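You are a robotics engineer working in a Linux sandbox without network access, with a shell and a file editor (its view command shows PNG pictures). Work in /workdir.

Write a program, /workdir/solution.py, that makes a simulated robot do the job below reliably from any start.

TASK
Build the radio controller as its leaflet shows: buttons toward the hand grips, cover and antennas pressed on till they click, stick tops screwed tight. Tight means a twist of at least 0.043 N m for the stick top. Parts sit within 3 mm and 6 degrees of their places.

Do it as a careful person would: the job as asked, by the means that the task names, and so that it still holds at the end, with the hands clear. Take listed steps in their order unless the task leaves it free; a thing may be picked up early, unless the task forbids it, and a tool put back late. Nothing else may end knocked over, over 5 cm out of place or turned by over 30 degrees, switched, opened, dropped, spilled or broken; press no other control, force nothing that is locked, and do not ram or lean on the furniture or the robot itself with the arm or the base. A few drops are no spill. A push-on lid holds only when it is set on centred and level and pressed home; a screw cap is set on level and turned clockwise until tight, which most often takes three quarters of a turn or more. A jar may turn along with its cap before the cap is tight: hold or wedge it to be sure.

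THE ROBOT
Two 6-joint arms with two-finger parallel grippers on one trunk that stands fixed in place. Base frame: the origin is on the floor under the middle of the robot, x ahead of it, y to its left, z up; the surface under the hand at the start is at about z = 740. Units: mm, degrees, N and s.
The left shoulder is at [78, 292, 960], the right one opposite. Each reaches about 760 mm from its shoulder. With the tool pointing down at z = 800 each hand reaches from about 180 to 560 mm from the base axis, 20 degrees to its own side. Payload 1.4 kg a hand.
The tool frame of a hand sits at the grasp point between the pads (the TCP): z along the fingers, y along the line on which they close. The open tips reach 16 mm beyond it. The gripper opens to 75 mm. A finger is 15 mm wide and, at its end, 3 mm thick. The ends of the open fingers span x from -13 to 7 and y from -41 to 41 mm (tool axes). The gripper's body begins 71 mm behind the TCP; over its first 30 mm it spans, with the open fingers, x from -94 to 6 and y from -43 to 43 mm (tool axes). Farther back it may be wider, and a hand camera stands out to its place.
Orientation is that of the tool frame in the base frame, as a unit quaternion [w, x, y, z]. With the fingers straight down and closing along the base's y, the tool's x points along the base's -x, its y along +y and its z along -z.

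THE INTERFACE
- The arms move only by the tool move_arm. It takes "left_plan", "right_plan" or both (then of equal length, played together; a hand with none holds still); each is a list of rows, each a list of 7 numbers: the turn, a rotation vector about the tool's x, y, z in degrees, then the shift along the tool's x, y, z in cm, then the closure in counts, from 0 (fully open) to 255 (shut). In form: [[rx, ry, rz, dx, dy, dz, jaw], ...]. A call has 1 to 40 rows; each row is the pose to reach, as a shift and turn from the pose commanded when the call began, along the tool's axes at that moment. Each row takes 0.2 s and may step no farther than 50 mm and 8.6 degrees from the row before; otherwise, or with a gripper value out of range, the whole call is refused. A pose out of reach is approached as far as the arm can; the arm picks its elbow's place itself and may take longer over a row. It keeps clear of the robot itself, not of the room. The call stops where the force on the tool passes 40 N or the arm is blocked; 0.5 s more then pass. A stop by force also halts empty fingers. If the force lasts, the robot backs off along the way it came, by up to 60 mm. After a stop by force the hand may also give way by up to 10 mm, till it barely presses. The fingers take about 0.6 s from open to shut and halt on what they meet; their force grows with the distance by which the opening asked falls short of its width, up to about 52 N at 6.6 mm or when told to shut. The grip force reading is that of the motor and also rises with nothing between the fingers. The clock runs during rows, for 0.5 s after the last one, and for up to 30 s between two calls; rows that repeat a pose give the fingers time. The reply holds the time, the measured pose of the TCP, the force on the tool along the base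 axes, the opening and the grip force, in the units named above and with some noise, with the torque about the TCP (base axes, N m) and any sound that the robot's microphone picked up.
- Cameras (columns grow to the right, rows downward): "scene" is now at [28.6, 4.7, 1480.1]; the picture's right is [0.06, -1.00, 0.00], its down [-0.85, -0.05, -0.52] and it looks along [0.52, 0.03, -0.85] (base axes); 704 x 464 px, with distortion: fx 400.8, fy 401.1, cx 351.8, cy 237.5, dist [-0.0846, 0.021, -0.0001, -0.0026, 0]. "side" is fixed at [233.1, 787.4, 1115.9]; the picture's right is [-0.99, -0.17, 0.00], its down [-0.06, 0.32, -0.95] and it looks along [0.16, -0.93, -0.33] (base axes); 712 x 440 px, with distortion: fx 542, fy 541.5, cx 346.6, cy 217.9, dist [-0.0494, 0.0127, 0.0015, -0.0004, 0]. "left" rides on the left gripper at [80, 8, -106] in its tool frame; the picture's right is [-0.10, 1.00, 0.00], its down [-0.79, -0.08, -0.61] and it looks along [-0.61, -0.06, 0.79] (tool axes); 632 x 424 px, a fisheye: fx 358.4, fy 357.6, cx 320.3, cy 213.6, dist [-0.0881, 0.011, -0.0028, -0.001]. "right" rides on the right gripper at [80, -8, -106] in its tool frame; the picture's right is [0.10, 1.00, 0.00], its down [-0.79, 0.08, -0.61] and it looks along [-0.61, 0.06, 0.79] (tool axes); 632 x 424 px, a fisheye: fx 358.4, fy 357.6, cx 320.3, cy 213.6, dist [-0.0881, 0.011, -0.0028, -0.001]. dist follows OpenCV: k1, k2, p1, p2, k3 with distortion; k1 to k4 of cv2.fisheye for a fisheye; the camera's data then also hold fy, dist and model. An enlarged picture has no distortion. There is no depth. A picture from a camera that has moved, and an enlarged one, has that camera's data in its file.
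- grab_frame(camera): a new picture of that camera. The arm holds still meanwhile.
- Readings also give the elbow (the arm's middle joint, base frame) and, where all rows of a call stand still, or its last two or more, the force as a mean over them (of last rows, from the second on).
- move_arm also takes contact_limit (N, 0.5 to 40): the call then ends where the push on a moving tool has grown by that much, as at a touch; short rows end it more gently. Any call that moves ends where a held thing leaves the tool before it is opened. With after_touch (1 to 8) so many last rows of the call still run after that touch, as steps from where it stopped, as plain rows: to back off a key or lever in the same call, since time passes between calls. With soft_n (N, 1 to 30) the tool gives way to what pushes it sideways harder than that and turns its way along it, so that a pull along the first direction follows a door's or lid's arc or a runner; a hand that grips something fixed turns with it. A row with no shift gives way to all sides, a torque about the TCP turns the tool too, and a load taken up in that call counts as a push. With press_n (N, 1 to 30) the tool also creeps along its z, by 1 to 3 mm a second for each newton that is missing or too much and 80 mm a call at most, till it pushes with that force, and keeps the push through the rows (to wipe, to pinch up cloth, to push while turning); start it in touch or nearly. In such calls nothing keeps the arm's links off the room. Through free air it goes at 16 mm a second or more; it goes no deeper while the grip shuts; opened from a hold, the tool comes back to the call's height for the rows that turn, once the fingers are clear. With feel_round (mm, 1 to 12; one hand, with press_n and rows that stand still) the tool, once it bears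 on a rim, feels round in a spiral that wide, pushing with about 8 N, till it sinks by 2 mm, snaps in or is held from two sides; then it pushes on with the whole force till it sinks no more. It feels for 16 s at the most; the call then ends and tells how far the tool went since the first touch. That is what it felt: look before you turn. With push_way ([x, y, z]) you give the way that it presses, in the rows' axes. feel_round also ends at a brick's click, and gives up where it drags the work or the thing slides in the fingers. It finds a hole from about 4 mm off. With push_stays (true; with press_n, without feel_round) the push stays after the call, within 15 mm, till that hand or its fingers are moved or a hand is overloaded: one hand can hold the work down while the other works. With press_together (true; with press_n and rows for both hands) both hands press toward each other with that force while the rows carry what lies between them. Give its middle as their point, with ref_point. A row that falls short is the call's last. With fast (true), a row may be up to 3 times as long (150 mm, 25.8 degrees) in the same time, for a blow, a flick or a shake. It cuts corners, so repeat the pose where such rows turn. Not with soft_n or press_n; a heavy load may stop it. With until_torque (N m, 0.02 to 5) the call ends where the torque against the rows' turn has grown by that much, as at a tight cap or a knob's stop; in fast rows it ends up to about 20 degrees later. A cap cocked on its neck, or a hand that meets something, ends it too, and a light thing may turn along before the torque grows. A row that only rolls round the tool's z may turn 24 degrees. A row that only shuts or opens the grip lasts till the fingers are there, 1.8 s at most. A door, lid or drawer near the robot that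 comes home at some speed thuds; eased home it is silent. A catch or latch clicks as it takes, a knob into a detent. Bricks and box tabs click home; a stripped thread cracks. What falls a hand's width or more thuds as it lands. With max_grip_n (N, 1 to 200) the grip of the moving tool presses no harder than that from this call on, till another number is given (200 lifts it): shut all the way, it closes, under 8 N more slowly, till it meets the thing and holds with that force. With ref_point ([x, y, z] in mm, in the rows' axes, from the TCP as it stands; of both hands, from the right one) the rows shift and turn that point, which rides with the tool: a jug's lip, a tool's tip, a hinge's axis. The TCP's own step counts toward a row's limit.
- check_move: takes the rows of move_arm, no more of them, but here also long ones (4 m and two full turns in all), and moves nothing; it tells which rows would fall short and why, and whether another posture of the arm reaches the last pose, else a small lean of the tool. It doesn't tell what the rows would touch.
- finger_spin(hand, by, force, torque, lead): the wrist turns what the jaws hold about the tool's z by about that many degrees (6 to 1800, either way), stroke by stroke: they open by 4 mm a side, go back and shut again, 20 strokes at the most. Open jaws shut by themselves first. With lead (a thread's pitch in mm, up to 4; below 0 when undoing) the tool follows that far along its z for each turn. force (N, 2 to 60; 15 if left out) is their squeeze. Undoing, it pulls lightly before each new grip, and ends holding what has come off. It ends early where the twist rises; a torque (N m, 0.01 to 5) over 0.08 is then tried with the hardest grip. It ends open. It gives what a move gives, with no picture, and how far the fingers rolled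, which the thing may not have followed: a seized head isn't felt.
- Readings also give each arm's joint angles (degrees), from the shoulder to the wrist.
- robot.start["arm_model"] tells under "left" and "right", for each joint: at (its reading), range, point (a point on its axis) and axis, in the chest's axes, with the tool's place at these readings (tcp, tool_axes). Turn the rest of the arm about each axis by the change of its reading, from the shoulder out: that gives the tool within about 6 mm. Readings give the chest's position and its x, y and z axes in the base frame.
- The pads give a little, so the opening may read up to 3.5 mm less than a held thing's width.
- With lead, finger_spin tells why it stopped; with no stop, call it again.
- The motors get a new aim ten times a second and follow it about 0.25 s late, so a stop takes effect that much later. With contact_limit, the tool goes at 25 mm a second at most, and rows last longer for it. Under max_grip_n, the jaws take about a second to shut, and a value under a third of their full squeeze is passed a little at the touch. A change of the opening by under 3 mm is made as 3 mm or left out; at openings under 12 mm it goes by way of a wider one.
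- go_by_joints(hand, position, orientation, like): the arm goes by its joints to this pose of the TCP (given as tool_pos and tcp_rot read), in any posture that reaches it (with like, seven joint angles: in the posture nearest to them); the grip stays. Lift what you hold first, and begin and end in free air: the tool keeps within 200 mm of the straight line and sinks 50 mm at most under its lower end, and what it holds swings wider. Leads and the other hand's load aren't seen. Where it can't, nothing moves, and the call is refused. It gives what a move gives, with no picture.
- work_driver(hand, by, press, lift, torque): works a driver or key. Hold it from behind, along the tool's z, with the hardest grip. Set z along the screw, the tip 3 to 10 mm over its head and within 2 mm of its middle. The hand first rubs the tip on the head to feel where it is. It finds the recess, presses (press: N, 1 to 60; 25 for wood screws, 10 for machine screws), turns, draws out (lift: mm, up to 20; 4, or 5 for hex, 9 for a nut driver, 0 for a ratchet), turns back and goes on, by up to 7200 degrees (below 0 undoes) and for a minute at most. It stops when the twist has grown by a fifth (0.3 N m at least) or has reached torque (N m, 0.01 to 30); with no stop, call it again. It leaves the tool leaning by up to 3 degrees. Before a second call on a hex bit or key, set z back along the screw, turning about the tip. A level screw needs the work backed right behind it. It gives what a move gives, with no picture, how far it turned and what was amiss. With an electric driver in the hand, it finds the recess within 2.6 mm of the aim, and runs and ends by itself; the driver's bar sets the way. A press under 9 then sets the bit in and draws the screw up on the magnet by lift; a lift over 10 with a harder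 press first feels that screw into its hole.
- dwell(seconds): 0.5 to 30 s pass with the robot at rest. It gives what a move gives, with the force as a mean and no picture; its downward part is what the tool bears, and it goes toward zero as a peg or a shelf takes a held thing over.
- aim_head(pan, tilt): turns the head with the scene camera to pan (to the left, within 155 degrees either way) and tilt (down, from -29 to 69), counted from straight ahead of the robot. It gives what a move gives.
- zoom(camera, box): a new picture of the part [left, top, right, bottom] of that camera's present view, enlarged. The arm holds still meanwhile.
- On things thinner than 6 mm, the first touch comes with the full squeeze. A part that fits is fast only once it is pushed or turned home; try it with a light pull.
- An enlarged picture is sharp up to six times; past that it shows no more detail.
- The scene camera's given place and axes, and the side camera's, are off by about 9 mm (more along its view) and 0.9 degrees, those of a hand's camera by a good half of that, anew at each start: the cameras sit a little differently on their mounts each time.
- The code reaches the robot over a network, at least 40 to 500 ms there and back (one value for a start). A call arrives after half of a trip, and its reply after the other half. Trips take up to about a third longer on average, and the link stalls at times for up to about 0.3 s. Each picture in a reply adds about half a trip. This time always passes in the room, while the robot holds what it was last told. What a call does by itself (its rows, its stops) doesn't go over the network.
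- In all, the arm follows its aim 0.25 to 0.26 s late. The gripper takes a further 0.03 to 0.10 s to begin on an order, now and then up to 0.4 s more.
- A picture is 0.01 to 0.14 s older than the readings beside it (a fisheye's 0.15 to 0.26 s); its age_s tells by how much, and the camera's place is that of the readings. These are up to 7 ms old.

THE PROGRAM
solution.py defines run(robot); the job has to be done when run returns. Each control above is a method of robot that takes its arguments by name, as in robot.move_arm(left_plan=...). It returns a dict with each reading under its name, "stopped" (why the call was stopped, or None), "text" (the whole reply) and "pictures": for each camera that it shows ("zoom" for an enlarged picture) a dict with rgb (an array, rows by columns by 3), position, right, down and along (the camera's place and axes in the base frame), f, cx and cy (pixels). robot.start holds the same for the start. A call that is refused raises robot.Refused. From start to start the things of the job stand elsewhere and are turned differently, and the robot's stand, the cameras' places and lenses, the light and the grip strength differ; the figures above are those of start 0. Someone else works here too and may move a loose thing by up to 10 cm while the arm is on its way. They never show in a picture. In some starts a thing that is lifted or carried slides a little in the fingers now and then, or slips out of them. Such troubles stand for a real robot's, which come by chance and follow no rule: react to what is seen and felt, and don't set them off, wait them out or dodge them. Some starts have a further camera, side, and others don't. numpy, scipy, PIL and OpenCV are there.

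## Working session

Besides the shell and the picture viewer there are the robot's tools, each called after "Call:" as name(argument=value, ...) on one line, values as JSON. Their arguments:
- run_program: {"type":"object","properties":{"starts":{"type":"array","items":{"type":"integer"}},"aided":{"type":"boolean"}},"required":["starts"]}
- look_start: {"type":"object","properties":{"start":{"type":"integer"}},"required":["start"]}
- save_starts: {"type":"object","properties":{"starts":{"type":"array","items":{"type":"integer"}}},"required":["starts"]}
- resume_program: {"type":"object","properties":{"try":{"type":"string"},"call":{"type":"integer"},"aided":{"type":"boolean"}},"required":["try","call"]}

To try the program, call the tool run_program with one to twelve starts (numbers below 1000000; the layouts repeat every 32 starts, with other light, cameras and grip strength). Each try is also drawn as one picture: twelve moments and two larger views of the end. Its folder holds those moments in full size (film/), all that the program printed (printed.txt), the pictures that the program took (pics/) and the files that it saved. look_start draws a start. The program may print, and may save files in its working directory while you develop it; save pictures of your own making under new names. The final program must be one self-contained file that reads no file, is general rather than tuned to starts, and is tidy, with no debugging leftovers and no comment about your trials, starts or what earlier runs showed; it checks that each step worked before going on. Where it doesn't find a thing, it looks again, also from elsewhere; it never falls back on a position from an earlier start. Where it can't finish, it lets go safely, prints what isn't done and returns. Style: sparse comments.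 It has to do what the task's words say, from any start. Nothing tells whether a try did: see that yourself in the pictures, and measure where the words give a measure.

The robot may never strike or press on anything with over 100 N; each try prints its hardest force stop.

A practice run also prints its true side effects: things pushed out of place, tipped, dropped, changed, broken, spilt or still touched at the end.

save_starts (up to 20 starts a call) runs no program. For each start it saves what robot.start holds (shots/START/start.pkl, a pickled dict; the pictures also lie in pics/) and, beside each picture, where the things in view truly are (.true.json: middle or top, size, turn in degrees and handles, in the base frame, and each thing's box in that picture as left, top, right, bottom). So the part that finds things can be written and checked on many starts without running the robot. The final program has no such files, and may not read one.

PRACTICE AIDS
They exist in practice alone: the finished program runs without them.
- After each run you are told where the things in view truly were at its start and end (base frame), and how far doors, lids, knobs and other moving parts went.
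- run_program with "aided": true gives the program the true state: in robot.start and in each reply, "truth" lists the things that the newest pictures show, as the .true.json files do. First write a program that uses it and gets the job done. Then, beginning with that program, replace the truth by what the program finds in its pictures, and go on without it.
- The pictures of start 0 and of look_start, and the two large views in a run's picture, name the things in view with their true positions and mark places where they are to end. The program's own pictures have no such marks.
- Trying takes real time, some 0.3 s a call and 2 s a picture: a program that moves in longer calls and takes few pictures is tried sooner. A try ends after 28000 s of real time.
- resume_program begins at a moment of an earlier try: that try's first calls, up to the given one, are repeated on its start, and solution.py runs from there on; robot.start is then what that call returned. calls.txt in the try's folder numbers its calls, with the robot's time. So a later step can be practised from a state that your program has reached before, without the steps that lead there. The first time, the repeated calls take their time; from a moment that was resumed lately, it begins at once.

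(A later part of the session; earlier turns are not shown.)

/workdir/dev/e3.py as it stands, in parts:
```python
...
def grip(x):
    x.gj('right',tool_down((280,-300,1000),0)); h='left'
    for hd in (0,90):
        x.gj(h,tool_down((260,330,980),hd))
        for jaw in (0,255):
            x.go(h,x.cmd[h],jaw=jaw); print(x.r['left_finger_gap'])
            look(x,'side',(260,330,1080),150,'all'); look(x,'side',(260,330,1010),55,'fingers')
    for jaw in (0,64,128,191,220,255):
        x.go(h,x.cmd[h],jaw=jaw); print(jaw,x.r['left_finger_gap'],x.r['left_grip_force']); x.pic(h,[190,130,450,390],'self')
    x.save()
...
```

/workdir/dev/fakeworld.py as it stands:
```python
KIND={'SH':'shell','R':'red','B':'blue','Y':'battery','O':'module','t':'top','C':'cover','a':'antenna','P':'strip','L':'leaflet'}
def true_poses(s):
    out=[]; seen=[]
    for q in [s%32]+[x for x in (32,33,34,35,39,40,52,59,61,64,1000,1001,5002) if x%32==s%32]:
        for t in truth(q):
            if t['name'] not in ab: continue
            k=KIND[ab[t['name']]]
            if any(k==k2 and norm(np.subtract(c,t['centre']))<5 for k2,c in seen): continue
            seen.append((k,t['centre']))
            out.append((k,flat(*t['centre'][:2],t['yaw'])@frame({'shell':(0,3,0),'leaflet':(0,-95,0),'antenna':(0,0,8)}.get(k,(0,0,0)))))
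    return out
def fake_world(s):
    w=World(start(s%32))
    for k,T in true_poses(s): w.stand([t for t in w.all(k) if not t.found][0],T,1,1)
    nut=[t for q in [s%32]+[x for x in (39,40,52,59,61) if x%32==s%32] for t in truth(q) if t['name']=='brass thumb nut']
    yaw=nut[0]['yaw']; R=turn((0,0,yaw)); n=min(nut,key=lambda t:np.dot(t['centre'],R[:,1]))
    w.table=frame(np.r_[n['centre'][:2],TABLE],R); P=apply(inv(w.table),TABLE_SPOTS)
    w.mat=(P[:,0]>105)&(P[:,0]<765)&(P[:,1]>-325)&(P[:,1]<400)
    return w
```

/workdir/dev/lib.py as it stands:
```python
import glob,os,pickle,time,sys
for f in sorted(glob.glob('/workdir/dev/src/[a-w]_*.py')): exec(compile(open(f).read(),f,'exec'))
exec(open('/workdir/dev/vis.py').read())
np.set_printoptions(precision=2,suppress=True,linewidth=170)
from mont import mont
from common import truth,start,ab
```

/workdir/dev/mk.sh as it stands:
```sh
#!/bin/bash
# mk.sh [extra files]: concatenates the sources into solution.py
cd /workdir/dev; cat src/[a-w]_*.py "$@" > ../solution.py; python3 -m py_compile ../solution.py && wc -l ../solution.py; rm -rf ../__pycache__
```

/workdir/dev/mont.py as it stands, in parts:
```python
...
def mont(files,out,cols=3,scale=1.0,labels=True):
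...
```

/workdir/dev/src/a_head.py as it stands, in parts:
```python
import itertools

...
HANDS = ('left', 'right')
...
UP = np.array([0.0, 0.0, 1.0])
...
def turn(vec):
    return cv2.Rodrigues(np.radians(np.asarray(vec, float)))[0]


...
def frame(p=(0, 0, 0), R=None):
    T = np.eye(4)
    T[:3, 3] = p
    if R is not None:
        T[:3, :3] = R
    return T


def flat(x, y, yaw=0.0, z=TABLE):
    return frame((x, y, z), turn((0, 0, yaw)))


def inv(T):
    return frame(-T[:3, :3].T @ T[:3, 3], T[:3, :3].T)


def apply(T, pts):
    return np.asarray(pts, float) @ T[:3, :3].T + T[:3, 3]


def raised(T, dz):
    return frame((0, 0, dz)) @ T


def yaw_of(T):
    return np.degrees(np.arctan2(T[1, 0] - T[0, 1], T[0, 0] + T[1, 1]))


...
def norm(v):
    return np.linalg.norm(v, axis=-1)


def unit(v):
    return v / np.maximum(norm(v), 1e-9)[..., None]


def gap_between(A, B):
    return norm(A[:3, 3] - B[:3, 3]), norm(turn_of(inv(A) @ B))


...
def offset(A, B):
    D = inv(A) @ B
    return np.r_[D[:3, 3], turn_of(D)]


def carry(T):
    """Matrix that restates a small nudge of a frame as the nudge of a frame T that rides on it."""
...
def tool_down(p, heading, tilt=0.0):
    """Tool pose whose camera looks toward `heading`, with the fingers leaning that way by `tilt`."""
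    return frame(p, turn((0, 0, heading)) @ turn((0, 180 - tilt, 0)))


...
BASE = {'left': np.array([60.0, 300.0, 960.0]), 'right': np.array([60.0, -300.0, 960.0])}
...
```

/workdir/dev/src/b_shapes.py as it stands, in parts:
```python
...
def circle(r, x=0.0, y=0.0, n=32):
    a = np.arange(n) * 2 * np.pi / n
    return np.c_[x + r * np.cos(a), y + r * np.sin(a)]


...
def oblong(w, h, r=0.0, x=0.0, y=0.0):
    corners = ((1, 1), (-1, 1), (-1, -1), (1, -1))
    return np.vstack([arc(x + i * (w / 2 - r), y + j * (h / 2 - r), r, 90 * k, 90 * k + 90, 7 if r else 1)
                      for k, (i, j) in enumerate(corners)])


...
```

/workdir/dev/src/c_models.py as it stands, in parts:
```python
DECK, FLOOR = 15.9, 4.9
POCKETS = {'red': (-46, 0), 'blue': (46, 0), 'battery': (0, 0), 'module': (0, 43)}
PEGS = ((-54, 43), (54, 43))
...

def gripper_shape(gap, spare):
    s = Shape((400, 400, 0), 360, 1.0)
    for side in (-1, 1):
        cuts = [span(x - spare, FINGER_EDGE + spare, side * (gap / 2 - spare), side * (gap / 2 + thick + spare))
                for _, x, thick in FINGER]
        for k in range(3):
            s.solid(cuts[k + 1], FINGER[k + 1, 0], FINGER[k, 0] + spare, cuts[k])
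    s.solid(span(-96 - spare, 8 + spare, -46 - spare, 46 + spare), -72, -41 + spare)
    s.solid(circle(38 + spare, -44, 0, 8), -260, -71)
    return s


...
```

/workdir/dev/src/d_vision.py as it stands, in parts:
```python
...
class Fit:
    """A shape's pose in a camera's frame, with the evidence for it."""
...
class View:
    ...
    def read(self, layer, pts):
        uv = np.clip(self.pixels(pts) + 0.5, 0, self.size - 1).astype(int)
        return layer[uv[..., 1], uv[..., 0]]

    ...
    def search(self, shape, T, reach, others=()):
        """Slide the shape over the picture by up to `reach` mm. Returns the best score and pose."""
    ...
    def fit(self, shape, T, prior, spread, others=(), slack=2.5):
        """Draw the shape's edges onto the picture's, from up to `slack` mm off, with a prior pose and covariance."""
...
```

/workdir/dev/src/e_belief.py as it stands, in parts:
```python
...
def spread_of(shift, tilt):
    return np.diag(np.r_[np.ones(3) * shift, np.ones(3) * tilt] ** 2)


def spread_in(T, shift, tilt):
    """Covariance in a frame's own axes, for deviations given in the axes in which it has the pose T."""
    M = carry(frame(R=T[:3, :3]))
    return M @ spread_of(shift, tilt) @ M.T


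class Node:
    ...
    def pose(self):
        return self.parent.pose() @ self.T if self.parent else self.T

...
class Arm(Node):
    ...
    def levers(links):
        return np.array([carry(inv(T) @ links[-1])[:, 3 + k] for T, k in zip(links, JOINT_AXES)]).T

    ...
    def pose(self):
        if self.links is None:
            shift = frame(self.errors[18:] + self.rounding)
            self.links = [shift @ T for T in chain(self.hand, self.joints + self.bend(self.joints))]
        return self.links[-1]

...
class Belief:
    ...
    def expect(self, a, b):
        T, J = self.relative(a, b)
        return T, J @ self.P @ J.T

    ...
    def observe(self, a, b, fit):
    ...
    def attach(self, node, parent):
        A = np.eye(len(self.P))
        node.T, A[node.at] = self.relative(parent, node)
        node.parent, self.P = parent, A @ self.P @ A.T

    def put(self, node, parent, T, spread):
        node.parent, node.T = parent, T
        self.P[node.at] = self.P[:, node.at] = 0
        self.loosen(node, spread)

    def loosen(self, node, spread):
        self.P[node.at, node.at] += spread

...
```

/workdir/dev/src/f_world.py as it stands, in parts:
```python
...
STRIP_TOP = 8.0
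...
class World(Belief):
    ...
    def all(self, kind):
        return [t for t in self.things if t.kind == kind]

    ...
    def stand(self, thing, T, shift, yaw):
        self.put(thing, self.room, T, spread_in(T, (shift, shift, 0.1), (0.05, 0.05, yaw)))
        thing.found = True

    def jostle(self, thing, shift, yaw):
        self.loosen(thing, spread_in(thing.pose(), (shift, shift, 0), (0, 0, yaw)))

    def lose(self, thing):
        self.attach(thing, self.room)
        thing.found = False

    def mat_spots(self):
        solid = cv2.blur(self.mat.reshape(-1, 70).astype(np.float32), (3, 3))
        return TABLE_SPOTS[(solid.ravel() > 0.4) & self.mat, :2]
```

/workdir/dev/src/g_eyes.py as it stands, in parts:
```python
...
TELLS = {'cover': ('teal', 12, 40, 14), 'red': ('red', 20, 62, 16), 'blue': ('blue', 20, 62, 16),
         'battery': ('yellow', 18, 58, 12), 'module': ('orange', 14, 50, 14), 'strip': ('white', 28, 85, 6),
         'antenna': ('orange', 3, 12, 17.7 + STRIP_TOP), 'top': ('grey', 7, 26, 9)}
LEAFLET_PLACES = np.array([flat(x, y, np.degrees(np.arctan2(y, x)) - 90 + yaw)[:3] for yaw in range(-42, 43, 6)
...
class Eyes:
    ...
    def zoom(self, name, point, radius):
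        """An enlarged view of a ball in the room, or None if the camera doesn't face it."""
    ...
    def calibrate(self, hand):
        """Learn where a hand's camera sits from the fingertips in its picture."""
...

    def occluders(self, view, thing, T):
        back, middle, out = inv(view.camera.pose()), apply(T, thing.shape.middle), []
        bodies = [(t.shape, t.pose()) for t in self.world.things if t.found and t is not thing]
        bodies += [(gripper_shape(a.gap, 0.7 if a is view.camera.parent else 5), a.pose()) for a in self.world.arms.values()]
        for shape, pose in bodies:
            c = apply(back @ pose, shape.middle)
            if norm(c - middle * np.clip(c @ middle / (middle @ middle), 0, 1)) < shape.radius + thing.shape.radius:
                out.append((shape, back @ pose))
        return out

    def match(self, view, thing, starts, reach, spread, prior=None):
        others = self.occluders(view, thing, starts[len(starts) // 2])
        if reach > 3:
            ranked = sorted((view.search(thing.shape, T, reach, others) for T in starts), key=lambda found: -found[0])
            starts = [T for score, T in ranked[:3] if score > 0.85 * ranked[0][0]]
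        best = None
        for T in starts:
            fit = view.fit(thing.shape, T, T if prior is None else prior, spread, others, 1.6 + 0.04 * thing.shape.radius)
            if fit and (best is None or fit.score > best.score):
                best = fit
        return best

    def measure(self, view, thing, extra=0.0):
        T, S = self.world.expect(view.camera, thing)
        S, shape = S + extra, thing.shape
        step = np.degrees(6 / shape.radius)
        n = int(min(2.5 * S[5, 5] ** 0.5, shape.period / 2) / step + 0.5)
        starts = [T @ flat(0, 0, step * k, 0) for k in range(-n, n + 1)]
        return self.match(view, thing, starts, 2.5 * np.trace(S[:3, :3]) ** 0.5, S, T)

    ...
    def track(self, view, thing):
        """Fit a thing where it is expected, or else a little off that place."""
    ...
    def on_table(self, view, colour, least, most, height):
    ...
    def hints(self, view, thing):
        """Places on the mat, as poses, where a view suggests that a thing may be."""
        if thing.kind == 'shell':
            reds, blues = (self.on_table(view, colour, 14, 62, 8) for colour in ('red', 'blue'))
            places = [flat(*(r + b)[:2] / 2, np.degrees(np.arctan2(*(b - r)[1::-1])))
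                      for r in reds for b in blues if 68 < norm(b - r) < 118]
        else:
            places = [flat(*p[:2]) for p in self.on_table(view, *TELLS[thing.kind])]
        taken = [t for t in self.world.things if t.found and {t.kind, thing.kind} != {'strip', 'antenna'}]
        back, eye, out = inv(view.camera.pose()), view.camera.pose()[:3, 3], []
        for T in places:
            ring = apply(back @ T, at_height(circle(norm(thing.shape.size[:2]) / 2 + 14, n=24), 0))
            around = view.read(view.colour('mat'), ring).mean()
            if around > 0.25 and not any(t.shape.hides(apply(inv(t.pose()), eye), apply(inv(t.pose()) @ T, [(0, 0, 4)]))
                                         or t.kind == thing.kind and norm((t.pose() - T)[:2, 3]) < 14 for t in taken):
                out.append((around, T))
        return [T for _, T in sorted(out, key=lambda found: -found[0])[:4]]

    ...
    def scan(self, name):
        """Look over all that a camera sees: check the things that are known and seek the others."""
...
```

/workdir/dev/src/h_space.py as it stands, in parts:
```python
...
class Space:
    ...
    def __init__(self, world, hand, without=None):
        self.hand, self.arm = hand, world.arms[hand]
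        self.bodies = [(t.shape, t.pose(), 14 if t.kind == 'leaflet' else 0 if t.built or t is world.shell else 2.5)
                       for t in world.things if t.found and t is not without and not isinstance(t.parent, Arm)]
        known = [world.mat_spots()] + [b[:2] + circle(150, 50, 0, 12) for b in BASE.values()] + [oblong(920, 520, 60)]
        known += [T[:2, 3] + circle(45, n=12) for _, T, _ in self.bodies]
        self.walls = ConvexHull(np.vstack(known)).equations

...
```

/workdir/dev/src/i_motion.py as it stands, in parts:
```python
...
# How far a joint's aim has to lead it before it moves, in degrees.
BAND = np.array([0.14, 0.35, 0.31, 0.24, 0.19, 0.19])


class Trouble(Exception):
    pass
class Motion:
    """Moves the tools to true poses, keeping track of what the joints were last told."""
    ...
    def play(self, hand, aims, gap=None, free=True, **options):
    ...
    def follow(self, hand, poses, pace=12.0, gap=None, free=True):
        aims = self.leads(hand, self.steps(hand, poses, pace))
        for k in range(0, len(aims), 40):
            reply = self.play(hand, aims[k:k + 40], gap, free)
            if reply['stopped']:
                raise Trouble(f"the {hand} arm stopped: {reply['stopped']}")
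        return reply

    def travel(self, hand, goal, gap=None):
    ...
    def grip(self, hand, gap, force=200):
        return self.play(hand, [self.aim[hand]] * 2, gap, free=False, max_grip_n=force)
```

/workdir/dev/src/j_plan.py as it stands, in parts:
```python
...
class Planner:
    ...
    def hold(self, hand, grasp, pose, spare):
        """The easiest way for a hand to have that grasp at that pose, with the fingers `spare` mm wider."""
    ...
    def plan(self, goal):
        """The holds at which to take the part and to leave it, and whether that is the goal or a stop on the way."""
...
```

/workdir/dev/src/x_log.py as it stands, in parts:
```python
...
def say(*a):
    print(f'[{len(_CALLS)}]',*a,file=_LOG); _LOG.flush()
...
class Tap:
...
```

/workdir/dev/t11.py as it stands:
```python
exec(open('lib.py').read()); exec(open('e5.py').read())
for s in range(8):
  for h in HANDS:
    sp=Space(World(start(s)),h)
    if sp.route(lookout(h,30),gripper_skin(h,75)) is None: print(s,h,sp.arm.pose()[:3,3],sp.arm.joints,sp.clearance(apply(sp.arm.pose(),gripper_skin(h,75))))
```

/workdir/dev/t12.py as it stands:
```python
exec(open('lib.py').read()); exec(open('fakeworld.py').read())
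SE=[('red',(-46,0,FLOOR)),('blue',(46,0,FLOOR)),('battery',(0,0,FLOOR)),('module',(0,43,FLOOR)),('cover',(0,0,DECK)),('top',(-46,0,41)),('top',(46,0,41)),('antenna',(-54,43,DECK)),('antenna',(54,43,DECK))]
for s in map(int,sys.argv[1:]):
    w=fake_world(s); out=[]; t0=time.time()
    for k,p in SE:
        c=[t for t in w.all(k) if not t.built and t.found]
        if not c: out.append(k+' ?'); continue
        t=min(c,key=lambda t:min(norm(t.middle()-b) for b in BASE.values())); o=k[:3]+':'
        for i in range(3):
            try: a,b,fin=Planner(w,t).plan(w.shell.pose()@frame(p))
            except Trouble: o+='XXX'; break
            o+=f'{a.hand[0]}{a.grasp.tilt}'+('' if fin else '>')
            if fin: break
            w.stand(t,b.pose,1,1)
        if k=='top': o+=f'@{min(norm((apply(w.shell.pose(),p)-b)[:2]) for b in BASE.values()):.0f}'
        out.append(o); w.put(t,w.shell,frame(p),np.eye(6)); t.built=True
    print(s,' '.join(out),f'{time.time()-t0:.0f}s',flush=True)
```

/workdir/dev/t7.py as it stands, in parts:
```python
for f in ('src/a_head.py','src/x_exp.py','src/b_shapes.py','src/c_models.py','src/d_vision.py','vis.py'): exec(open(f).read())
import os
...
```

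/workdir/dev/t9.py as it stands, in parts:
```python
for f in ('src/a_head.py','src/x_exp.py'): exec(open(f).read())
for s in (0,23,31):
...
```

```bash
cd /workdir/dev; python3 - <<'EOF'
p='src/h_space.py'; s=open(p).read()
s=s.replace("known = [world.mat_spots()] + [b[:2] + circle(150, 50, 0, 12) for b in BASE.values()] + [oblong(920, 520, 60)]","known = [world.mat_spots(), world.open_air] + [b[:2] + circle(150, 50, 0, 12) for b in BASE.values()]")
open(p,'w').write(s)
p='src/f_world.py'; s=open(p).read()
s=s.replace("bool)\n\n    def all","bool)\n        self.open_air = np.vstack([oblong(920, 520, 60)] + [a.pose()[:2, 3] + circle(125) for a in self.arms.values()])\n\n    def all")
open(p,'w').write(s)
p='fakeworld.py'; s=open(p).read()
s=s.replace("    yaw=nut[0]","    nut=nut or [dict(yaw=-45,centre=[250,460,746])]\n    yaw=nut[0]")
open(p,'w').write(s)
EOF
export OMP_NUM_THREADS=1 OPENBLAS_NUM_THREADS=1; python3 t12.py $(seq 22 26) > /tmp/a.txt 2>&1 & python3 t12.py $(seq 27 31) > /tmp/b.txt 2>&1; wait; cat /tmp/a.txt /tmp/b.txt; python3 t11.py; python3 - <<'EOF'
exec(open('lib.py').read()); exec(open('fakeworld.py').read())
print([(s,k,T[:2,3].round().tolist(),round(yaw_of(T))) for s in range(32) for k,T in true_poses(s) if T[0,3]<226])
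ims=[]
F=pickle.load(open('fits.pkl','rb'))
for n in ('yellow','orange','stick top'):
    c=[d for d in F if d['n'].startswith(n) and d['l']['cam'] in HANDS]
    ims+=[d['l']['p']['rgb'][...,::-1].copy() for d in c[:2]]
mont(ims,'../view/m0.png',6,0.45)
EOF
```

```text
22 red:l0 blu:l16 bat:r30 mod:r36 cov:r0>l0 top:l-12@328 top:l41>l0@415 ant:l-12 ant:l23 6s
23 red:r0 blu:r0 bat:r-24>r0 mod:r0 cov:r0 top:r0@380 top:r0@384 ant:r0 ant:r0 4s
24 red:l0 blu:l0 bat:l0 mod:r36 cov:l16 top:l0@405 top:l30@491 ant:l30 ant:l45 4s
25 red:l0 blu:l0 bat:r23 mod:r8 cov:r23 top:r23@427 top:l0@346 ant:l23 ant:l30 4s
26 red:l0 blu:XXX bat:r30 mod:l-12 cov:l0 top:l0@357 top:r30@440 ant:l30 ant:l41 4s
27 red:l0 blu:l23 bat:r23 mod:l30 cov:l23 top:r30@520 top:r30@537 ant:r48 ant:r58 3s
28 red:l8 blu:r0 bat:XXX mod:r0 cov:XXX top:r0@358 top:r0@309 ant:r0 ant:r0 4s
29 red:l0 blu:l23 bat:r23 mod:r30 cov:r-12 top:r-12@458 top:r30@548 ant:r48 ant:r48 3s
30 red:l0 blu:l0 bat:r8 mod:r0>l0 cov:r0 top:l0@419 top:r54>l0@510 ant:l30 ant:r41 6s
31 red:r0 blu:r0 bat:r0 mod:r0 cov:r0 top:r0@422 top:r0@435 ant:r0 ant:r0 3s
[(1, 'top', [207.0, -36.0], -121), (1, 'cover', [223.0, -165.0], -90), (2, 'red', [183.0, 129.0], -53), (2, 'blue', [196.0, 226.0], -28), (4, 'red', [220.0, 202.0], 139), (8, 'cover', [221.0, -449.0], 86), (13, 'module', [214.0, -446.0], -32), (13, 'top', [208.0, -540.0], -110), (13, 'cover', [215.0, -313.0], 107), (17, 'blue', [209.0, 270.0], -30), (21, 'red', [199.0, 166.0], 10), (26, 'red', [225.0, 276.0], 69), (28, 'battery', [182.0, -448.0], -112), (28, 'top', [204.0, -401.0], -84), (28, 'cover', [215.0, -115.0], -102)]
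```

View /workdir/view/m0.png

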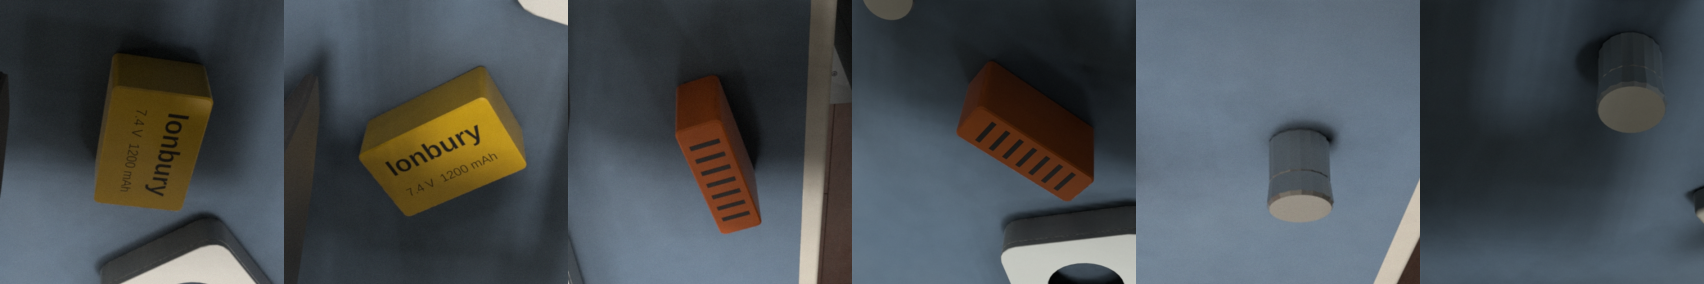

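```bash
cd /workdir/dev
python3 - <<'EOF'
p='src/g_eyes.py'; s=open(p).read()
i=s.index("    def occluders("); j=s.index("    def measure(")
s=s[:i]+'''    def occluders(self, view, thing, T):
        """What may hide a thing that has the pose T in the camera's frame."""
        back, middle = inv(view.camera.pose()), apply(T, thing.shape.middle)
        bodies = [(t.shape, T @ t.T if t.parent is thing else back @ t.pose())
                  for t in self.world.things if t.found and t is not thing]
        bodies += [(gripper_shape(round(arm.gap, 1), 0.7 if arm is view.camera.parent else 5), back @ arm.pose())
                   for arm in self.world.arms.values()]
        out = []
        for shape, pose in bodies:
            c = apply(pose, shape.middle)
            if norm(c - middle * np.clip(c @ middle / (middle @ middle), 0, 1)) < shape.radius + thing.shape.radius:
                out.append((shape, pose))
        return out

    def match(self, view, thing, starts, reach, spread, prior=None):
        shape = thing.shape
        if reach > 3:
            found = [view.search(shape, T, reach, self.occluders(view, thing, T)) for T in starts]
            found.sort(key=lambda pair: -pair[0])
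            starts = [T for score, T in found[:3] if score > 0.85 * found[0][0]]
        fits = [view.fit(shape, T, T if prior is None else prior, spread, self.occluders(view, thing, T),
                         1.6 + 0.04 * shape.radius) for T in starts]
        return max(filter(None, fits), key=lambda fit: fit.score, default=None)

'''+s[j:]
s=s.replace("""        else:
            places = [flat(*p[:2]) for p in self.on_table(view, *TELLS[thing.kind])]
""","""        else:
            places = [flat(*p[:2]) for p in self.on_table(view, *TELLS[thing.kind])]
        strip = self.world.all('strip')[0]
        if thing.kind == 'antenna' and strip.found:
            places = [strip.pose() @ frame((x, 0, 0)) for x in (-27, 27)] + places
""")
s=s.replace("'antenna': ('orange', 3, 12, 17.7 + STRIP_TOP)","'antenna': ('black', 14, 36, 45)")
s=s.replace("""                out.append((around, T))
        return [T for _, T in sorted(out, key=lambda found: -found[0])[:4]]""","""                out.append((0 if thing.kind == 'antenna' else -around, T))
        return [T for _, T in sorted(out, key=lambda found: found[0])[:4]]""")
open(p,'w').write(s)
p='src/c_models.py'; s=open(p).read()
s=s.replace("def gripper_shape(","@functools.cache\ndef gripper_shape(")
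open(p,'w').write(s)
p='src/a_head.py'; s=open(p).read()
s=s.replace("import itertools","import functools\nimport itertools")
open(p,'w').write(s)
p='src/i_motion.py'; s=open(p).read()
s=s.replace("0.19, 0.19])\n","0.19, 0.19])\n# N m for each degree between a joint and its aim.\nSTIFFNESS = np.array([1.3, 1.25, 1.25, 0.27, 0.27, 0.27])\n")
s+='''
    def press(self, hand, point, force, rows=4):
        """Bear straight down at a point, by aiming each joint as far beyond its place as that force takes."""
        arm = self.world.arms[hand]
        T = arm.pose()
        lever = (carry(inv(T) @ frame(point)) @ arm.levers(arm.links))[2]
        lead = -np.degrees(lever) / 1000 * force / STIFFNESS
        aim = arm.joints + lead + np.clip(lead, -BAND, BAND) * 0.7
        return self.play(hand, np.linspace(self.aim[hand], aim, rows + 1)[1:], free=False)
'''
open(p,'w').write(s)
EOF
cat > src/k_job.py <<'EOF'


# --------------------------------------------------------------------- job

STEM = FLOOR + 36.2
# Part, its seat on the shell, the height above the seat at which it first touches, and the push that seats it.
STEPS = ([(kind, (*POCKETS[kind], FLOOR), DECK - FLOOR, 5) for kind in POCKETS] + [('cover', (0, 0, DECK), 11, 26)]
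         + [('top', (*POCKETS[kind], STEM), 8.8, 3) for kind in ('red', 'blue')]
         + [('antenna', (*peg, DECK), 8.8, 26) for peg in PEGS])


def lookout(hand, inward, radius=260, z=1000):
    azimuth = inward if hand == 'right' else -inward
    return tool_down(np.r_[(BASE[hand] + radius * turn((0, 0, azimuth))[:, 0])[:2], z], azimuth)


class Job:
    def __init__(self, robot):
        self.robot, self.world = robot, World(robot.start)
        self.eyes, self.motion = Eyes(robot, self.world), Motion(robot, self.world)

    def survey(self):
        def complete():
            return all(t.found for t in self.world.things)
        for hand in HANDS:
            self.eyes.calibrate(hand)
        for camera in ('scene', *HANDS):
            self.eyes.scan(camera)
        for hand in HANDS:
            self.motion.travel(hand, lookout(hand, 30), 45)
            self.eyes.calibrate(hand)
        for camera in self.world.cameras:
            if camera in HANDS or not complete():
                self.eyes.scan(camera)

    def park(self, hand):
        if gap_between(self.world.arms[hand].pose(), lookout(hand, 20, 230, 960))[0] > 30:
            self.motion.travel(hand, lookout(hand, 20, 230, 960))

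    def look(self, hand, things, point, radius):
        view = self.eyes.zoom(hand, point, radius)
        return [self.eyes.track(view, thing) for thing in things]

    def take(self, part, hold):
        world, motion, hand, grasp = self.world, self.motion, hold.hand, hold.grasp
        arm = world.arms[hand]

        def tool(height):
            return raised(part.pose() @ hold.twist @ grasp.T, height)
        clear = part.shape.size[2] - grasp.point[2] + 14
        motion.travel(hand, tool(clear + 15), min(grasp.width + 16, 75))
        for height in (min(clear, 30), 0):
            world.jostle(part, 1.5, 1.5)
            if not self.look(hand, [part], part.middle(), part.shape.radius + 16)[0]:
                world.lose(part)
                raise Trouble(f'the {part.kind} is not where it was')
            motion.follow(hand, [tool(height)], gap=grasp.width + 10)
        self.look(hand, [part], part.middle(), part.shape.radius + 12)
        say('before grip', offset(tool(0), arm.pose()))
        if gap_between(arm.pose(), tool(0))[0] > 1.2:
            motion.follow(hand, [tool(0)])
        r = motion.grip(hand, 0)
        say('gripped', offset(tool(0), arm.pose()), arm.gap, r[hand + '_grip_force'])
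        if not -5 < arm.gap - grasp.width < 2:
            raise Trouble(f'the fingers missed the {part.kind}')
        world.pinch(part, arm, grasp.point)
        motion.follow(hand, [raised(arm.pose(), 22)], 8)
        if not self.look(hand, [part], part.middle(), part.shape.radius + 8)[0]:
            raise Trouble(f'the {part.kind} is not in the fingers')
        say('held', offset(hold.twist @ grasp.T, inv(part.T)), np.sqrt(np.diag(world.expect(arm, part)[1])))

    def let_go(self, part, hold, spare):
        arm = self.world.arms[hold.hand]
        self.motion.grip(hold.hand, hold.grasp.width + spare)
        self.motion.follow(hold.hand, [raised(arm.pose(), part.shape.size[2] - hold.grasp.point[2] + 22)], 10)

    def set_down(self, part, hold):
        world, motion, hand = self.world, self.motion, hold.hand

        def tool(height):
            return raised(hold.pose @ hold.twist, height) @ inv(part.T)
        motion.travel(hand, tool(20))
        self.look(hand, [part], part.middle(), part.shape.radius + 8)
        motion.follow(hand, [tool(-2)], 6, free=False)
        T = part.pose()
        world.stand(part, flat(*T[:2, 3], yaw_of(T)), 2, 2)
        self.let_go(part, hold, 10)

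    def insert(self, part, hold, seat, entry, force):
        world, motion, hand, shell = self.world, self.motion, hold.hand, self.world.shell
        arm, seat = world.arms[hand], seat @ hold.twist

        def tool(height):
            return raised(shell.pose() @ seat, height) @ inv(part.T)

        def error():
            return offset(shell.pose() @ seat, part.pose())

        def look(radius):
            return self.look(hand, [shell, part], (part.middle() + apply(shell.pose() @ seat, (0, 0, entry))) / 2, radius)
        motion.travel(hand, tool(entry + (35 if part.kind == 'cover' else 22)))
        world.jostle(shell, 1.5, 1)
        if not look(100)[0]:
            raise Trouble('the shell is not where it was')
        for attempt in range(3):
            for height in (9, 3):
                motion.follow(hand, [tool(entry + height)], 8)
                e = error()
                look(max(part.shape.radius + 15, 60))
                say('hover', height, e, error(), np.sqrt(np.diag(world.expect(shell, part)[1])))
            for _ in range(2):
                if norm(error()[:2]) > 0.7:
                    motion.follow(hand, [tool(entry + 2)])
                    say('again', error())
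            motion.follow(hand, [tool(entry - 6)], 3, free=False)
            say('in', error(), arm.force)
            if error()[2] < entry - 3:
                break
            look(60)
            say('stuck', error())
        else:
            raise Trouble(f'the {part.kind} does not go in')
        motion.follow(hand, [tool(-1)], 3, free=False)
        say('down', error(), arm.force)
        for f in (6, 12, 18, 26) if force > 10 else (force,):
            r = motion.press(hand, part.middle(), f)
            say('press', f, error(), arm.force)
        look(max(part.shape.radius + 15, 60))
        say('seen', error())
        motion.press(hand, part.middle(), 1)
        T = inv(shell.pose()) @ part.pose()
        world.put(part, shell, T, spread_of(1, 1.5))
        self.let_go(part, hold, 4)
        look(max(part.shape.radius + 15, 65))
        say('RESULT', part.kind, error())
        part.built = True

    def build(self, kind, seat, entry, force):
        world = self.world
        part = min((t for t in world.all(kind) if not t.built), key=lambda t: min(norm(t.middle() - b) for b in BASE.values()))
        while not part.built:
            take, leave, final = Planner(world, part).plan(world.shell.pose() @ frame(seat))
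            say('PLAN', kind, take.hand, take.grasp.tilt, take.grasp.width, final, take.cost, leave.cost)
            self.park(HANDS[take.hand == 'left'])
            self.take(part, take)
            if final:
                self.insert(part, leave, frame(seat), entry, force)
            else:
                self.set_down(part, leave)


def run(robot):
    job = Job(robot)
    job.survey()
    for step in STEPS:
        job.build(*step)
EOF
cat >> src/f_world.py <<'EOF'

    def pinch(self, part, arm, point):
        """The closed fingers centre a part and turn its sides flat to their pads."""
        self.attach(part, arm)
        M = carry(frame(-point))
        self.loosen(part, M @ spread_in(part.T, (0.6, 4, 0.5), (3, 1, 4)) @ M.T)
        across = part.T[1, :3] * [1, 1, 0]
        across = np.round(unit(across)) if part.shape.period else unit(across)
        T = frame(R=turn(np.degrees(np.cross(part.T[:3, :3] @ across, (0, 1, 0)))) @ part.T[:3, :3])
        T[:3, 3] = apply(part.T, point) * [1, 0, 1] - apply(T, point)
        rows = [np.r_[across, np.radians(np.cross(point, across))] / 0.3, np.r_[0, 0, 0, np.cross(UP, across)] / 0.5,
                np.r_[0, 0, 0, UP] / 0.5]
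        self.observe(arm, part, Fit(T, np.array(rows)))
EOF
cat > src/x_run.py <<'EOF'
_run=run
def run(robot):
    try: _run(Tap(robot))
    except Exception: say(traceback.format_exc()); print(traceback.format_exc().splitlines()[-1])
EOF
./mk.sh src/x_log.py src/x_run.py
```

```text
1535 ../solution.py
```

Call:
run_program(starts=[31,0], aided=true)

```text
start 31: the program ran to its end; ended at 123 s after 124 calls; force stops 0; side effects: none; picture: runs/011_start31/film.png
truly, at the start (base frame, mm): controller shell middle [471.0, -177.0, 752.0], turned 98.0 degrees; red stick gimbal middle [300.0, -49.0, 762.0], turned 8.0 degrees; blue stick gimbal middle [447.0, 36.0, 762.0], turned -70.0 degrees; yellow controller battery middle [295.0, -336.0, 750.0], turned -42.0 degrees; orange radio module middle [235.0, -236.0, 753.0], turned 105.0 degrees; stick top middle [238.0, -57.0, 749.0], turned 84.0 degrees; stick top middle [427.0, -455.0, 749.0], turned 142.0 degrees; white face cover middle [324.0, -209.0, 747.0], turned 91.0 degrees; black rod antenna middle [444.0, -326.0, 790.0], turned -121.0 degrees; black rod antenna middle [417.0, -372.0, 790.0], turned -121.0 degrees; antenna peg strip middle [430.0, -349.0, 748.0], turned -121.0 degrees; radio controller leaflet middle [688.0, -89.0, 873.0], turned -94.0 degrees; brass thumb nut middle [538.0, 260.0, 746.0], turned -90.0 degrees
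truly, at the end (base frame, mm): controller shell middle [471.0, -176.0, 752.0], turned 98.0 degrees; red stick gimbal middle [475.0, -223.0, 767.0], turned 98.0 degrees; blue stick gimbal middle [462.0, -131.0, 767.0], turned 8.0 degrees; yellow controller battery middle [469.0, -177.0, 755.0], turned -82.0 degrees; orange radio module middle [235.0, -236.0, 753.0], turned 105.0 degrees; stick top middle [238.0, -57.0, 749.0], turned 84.0 degrees; stick top middle [427.0, -455.0, 749.0], turned 142.0 degrees; white face cover middle [324.0, -209.0, 747.0], turned 91.0 degrees; black rod antenna middle [444.0, -326.0, 790.0], turned -121.0 degrees; black rod antenna middle [417.0, -372.0, 790.0], turned -121.0 degrees; antenna peg strip middle [430.0, -349.0, 748.0], turned -121.0 degrees; brass thumb nut middle [538.0, 260.0, 746.0], turned -90.0 degrees; orange cell grid middle [548.0, 385.0, 744.0], turned -90.0 degrees; brass thumb nut middle [603.0, 260.0, 746.0], turned -90.0 degrees
<run_path>.Trouble: the fingers missed the module

start 0: the program ran to its end; ended at 52 s after 64 calls; force stops 0; side effects: rc gimbal0 is still touched; picture: runs/011_start0/film.png
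truly, at the start (base frame, mm): controller shell middle [408.0, 98.0, 752.0], turned -43.0 degrees; red stick gimbal middle [551.0, 103.0, 762.0], turned -38.0 degrees; blue stick gimbal middle [468.0, 183.0, 762.0], turned -127.0 degrees; yellow controller battery middle [575.0, -44.0, 750.0], turned -7.0 degrees; orange radio module middle [612.0, -120.0, 753.0], turned 82.0 degrees; stick top middle [521.0, -103.0, 749.0], turned 122.0 degrees; stick top middle [280.0, 57.0, 749.0], turned -152.0 degrees; white face cover middle [401.0, -92.0, 747.0], turned -47.0 degrees; black rod antenna middle [613.0, 14.0, 790.0], turned -36.0 degrees; black rod antenna middle [657.0, -18.0, 790.0], turned -36.0 degrees; radio controller leaflet middle [599.0, 308.0, 873.0], turned -52.0 degrees; brass thumb nut middle [232.0, 458.0, 746.0], turned -45.0 degrees; brass thumb nut middle [278.0, 504.0, 746.0], turned -45.0 degrees; antenna peg strip middle [635.0, -2.0, 748.0], turned -36.0 degrees
truly, at the end (base frame, mm): controller shell middle [408.0, 98.0, 752.0], turned -43.0 degrees; red stick gimbal middle [550.0, 104.0, 782.0], turned -38.0 degrees; blue stick gimbal middle [468.0, 183.0, 762.0], turned -127.0 degrees; yellow controller battery middle [575.0, -44.0, 750.0], turned -7.0 degrees; orange radio module middle [612.0, -120.0, 753.0], turned 82.0 degrees; stick top middle [521.0, -103.0, 749.0], turned 122.0 degrees; stick top middle [280.0, 57.0, 749.0], turned -152.0 degrees; white face cover middle [401.0, -92.0, 747.0], turned -47.0 degrees; black rod antenna middle [613.0, 14.0, 790.0], turned -36.0 degrees; black rod antenna middle [657.0, -18.0, 790.0], turned -36.0 degrees; antenna peg strip middle [635.0, -2.0, 748.0], turned -36.0 degrees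; radio controller leaflet middle [599.0, 308.0, 873.0], turned -52.0 degrees
<run_path>.Trouble: the left arm has no clear way
```

```bash
cd /workdir; ls; ls dev dev/src; wc -l dev/src/*
```

```text
dev
pics
runs
shots
solution.py
start0
view
dev:
common.py
e1.py
e2.py
e3.py
e4.py
e5.py
fakeworld.py
fits.pkl
fits2.pkl
lib.py
log.txt
mk.sh
mont.py
plot.py
pmodels.py
src
t1.py
t10.py
t11.py
t12.py
t2.py
t3.py
t4.py
t5.py
t6.py
t7.py
t8.py
t9.py
vis.py

dev/src:
a_head.py
b_shapes.py
c_models.py
d_vision.py
e_belief.py
f_world.py
g_eyes.py
h_space.py
i_motion.py
j_plan.py
k_job.py
x_exp.py
x_log.py
x_run.py
  146 dev/src/a_head.py
  121 dev/src/b_shapes.py
  187 dev/src/c_models.py
  201 dev/src/d_vision.py
  146 dev/src/e_belief.py
   70 dev/src/f_world.py
  219 dev/src/g_eyes.py
   64 dev/src/h_space.py
   85 dev/src/i_motion.py
  102 dev/src/j_plan.py
  156 dev/src/k_job.py
   48 dev/src/x_exp.py
   34 dev/src/x_log.py
    4 dev/src/x_run.py
 1583 total
```

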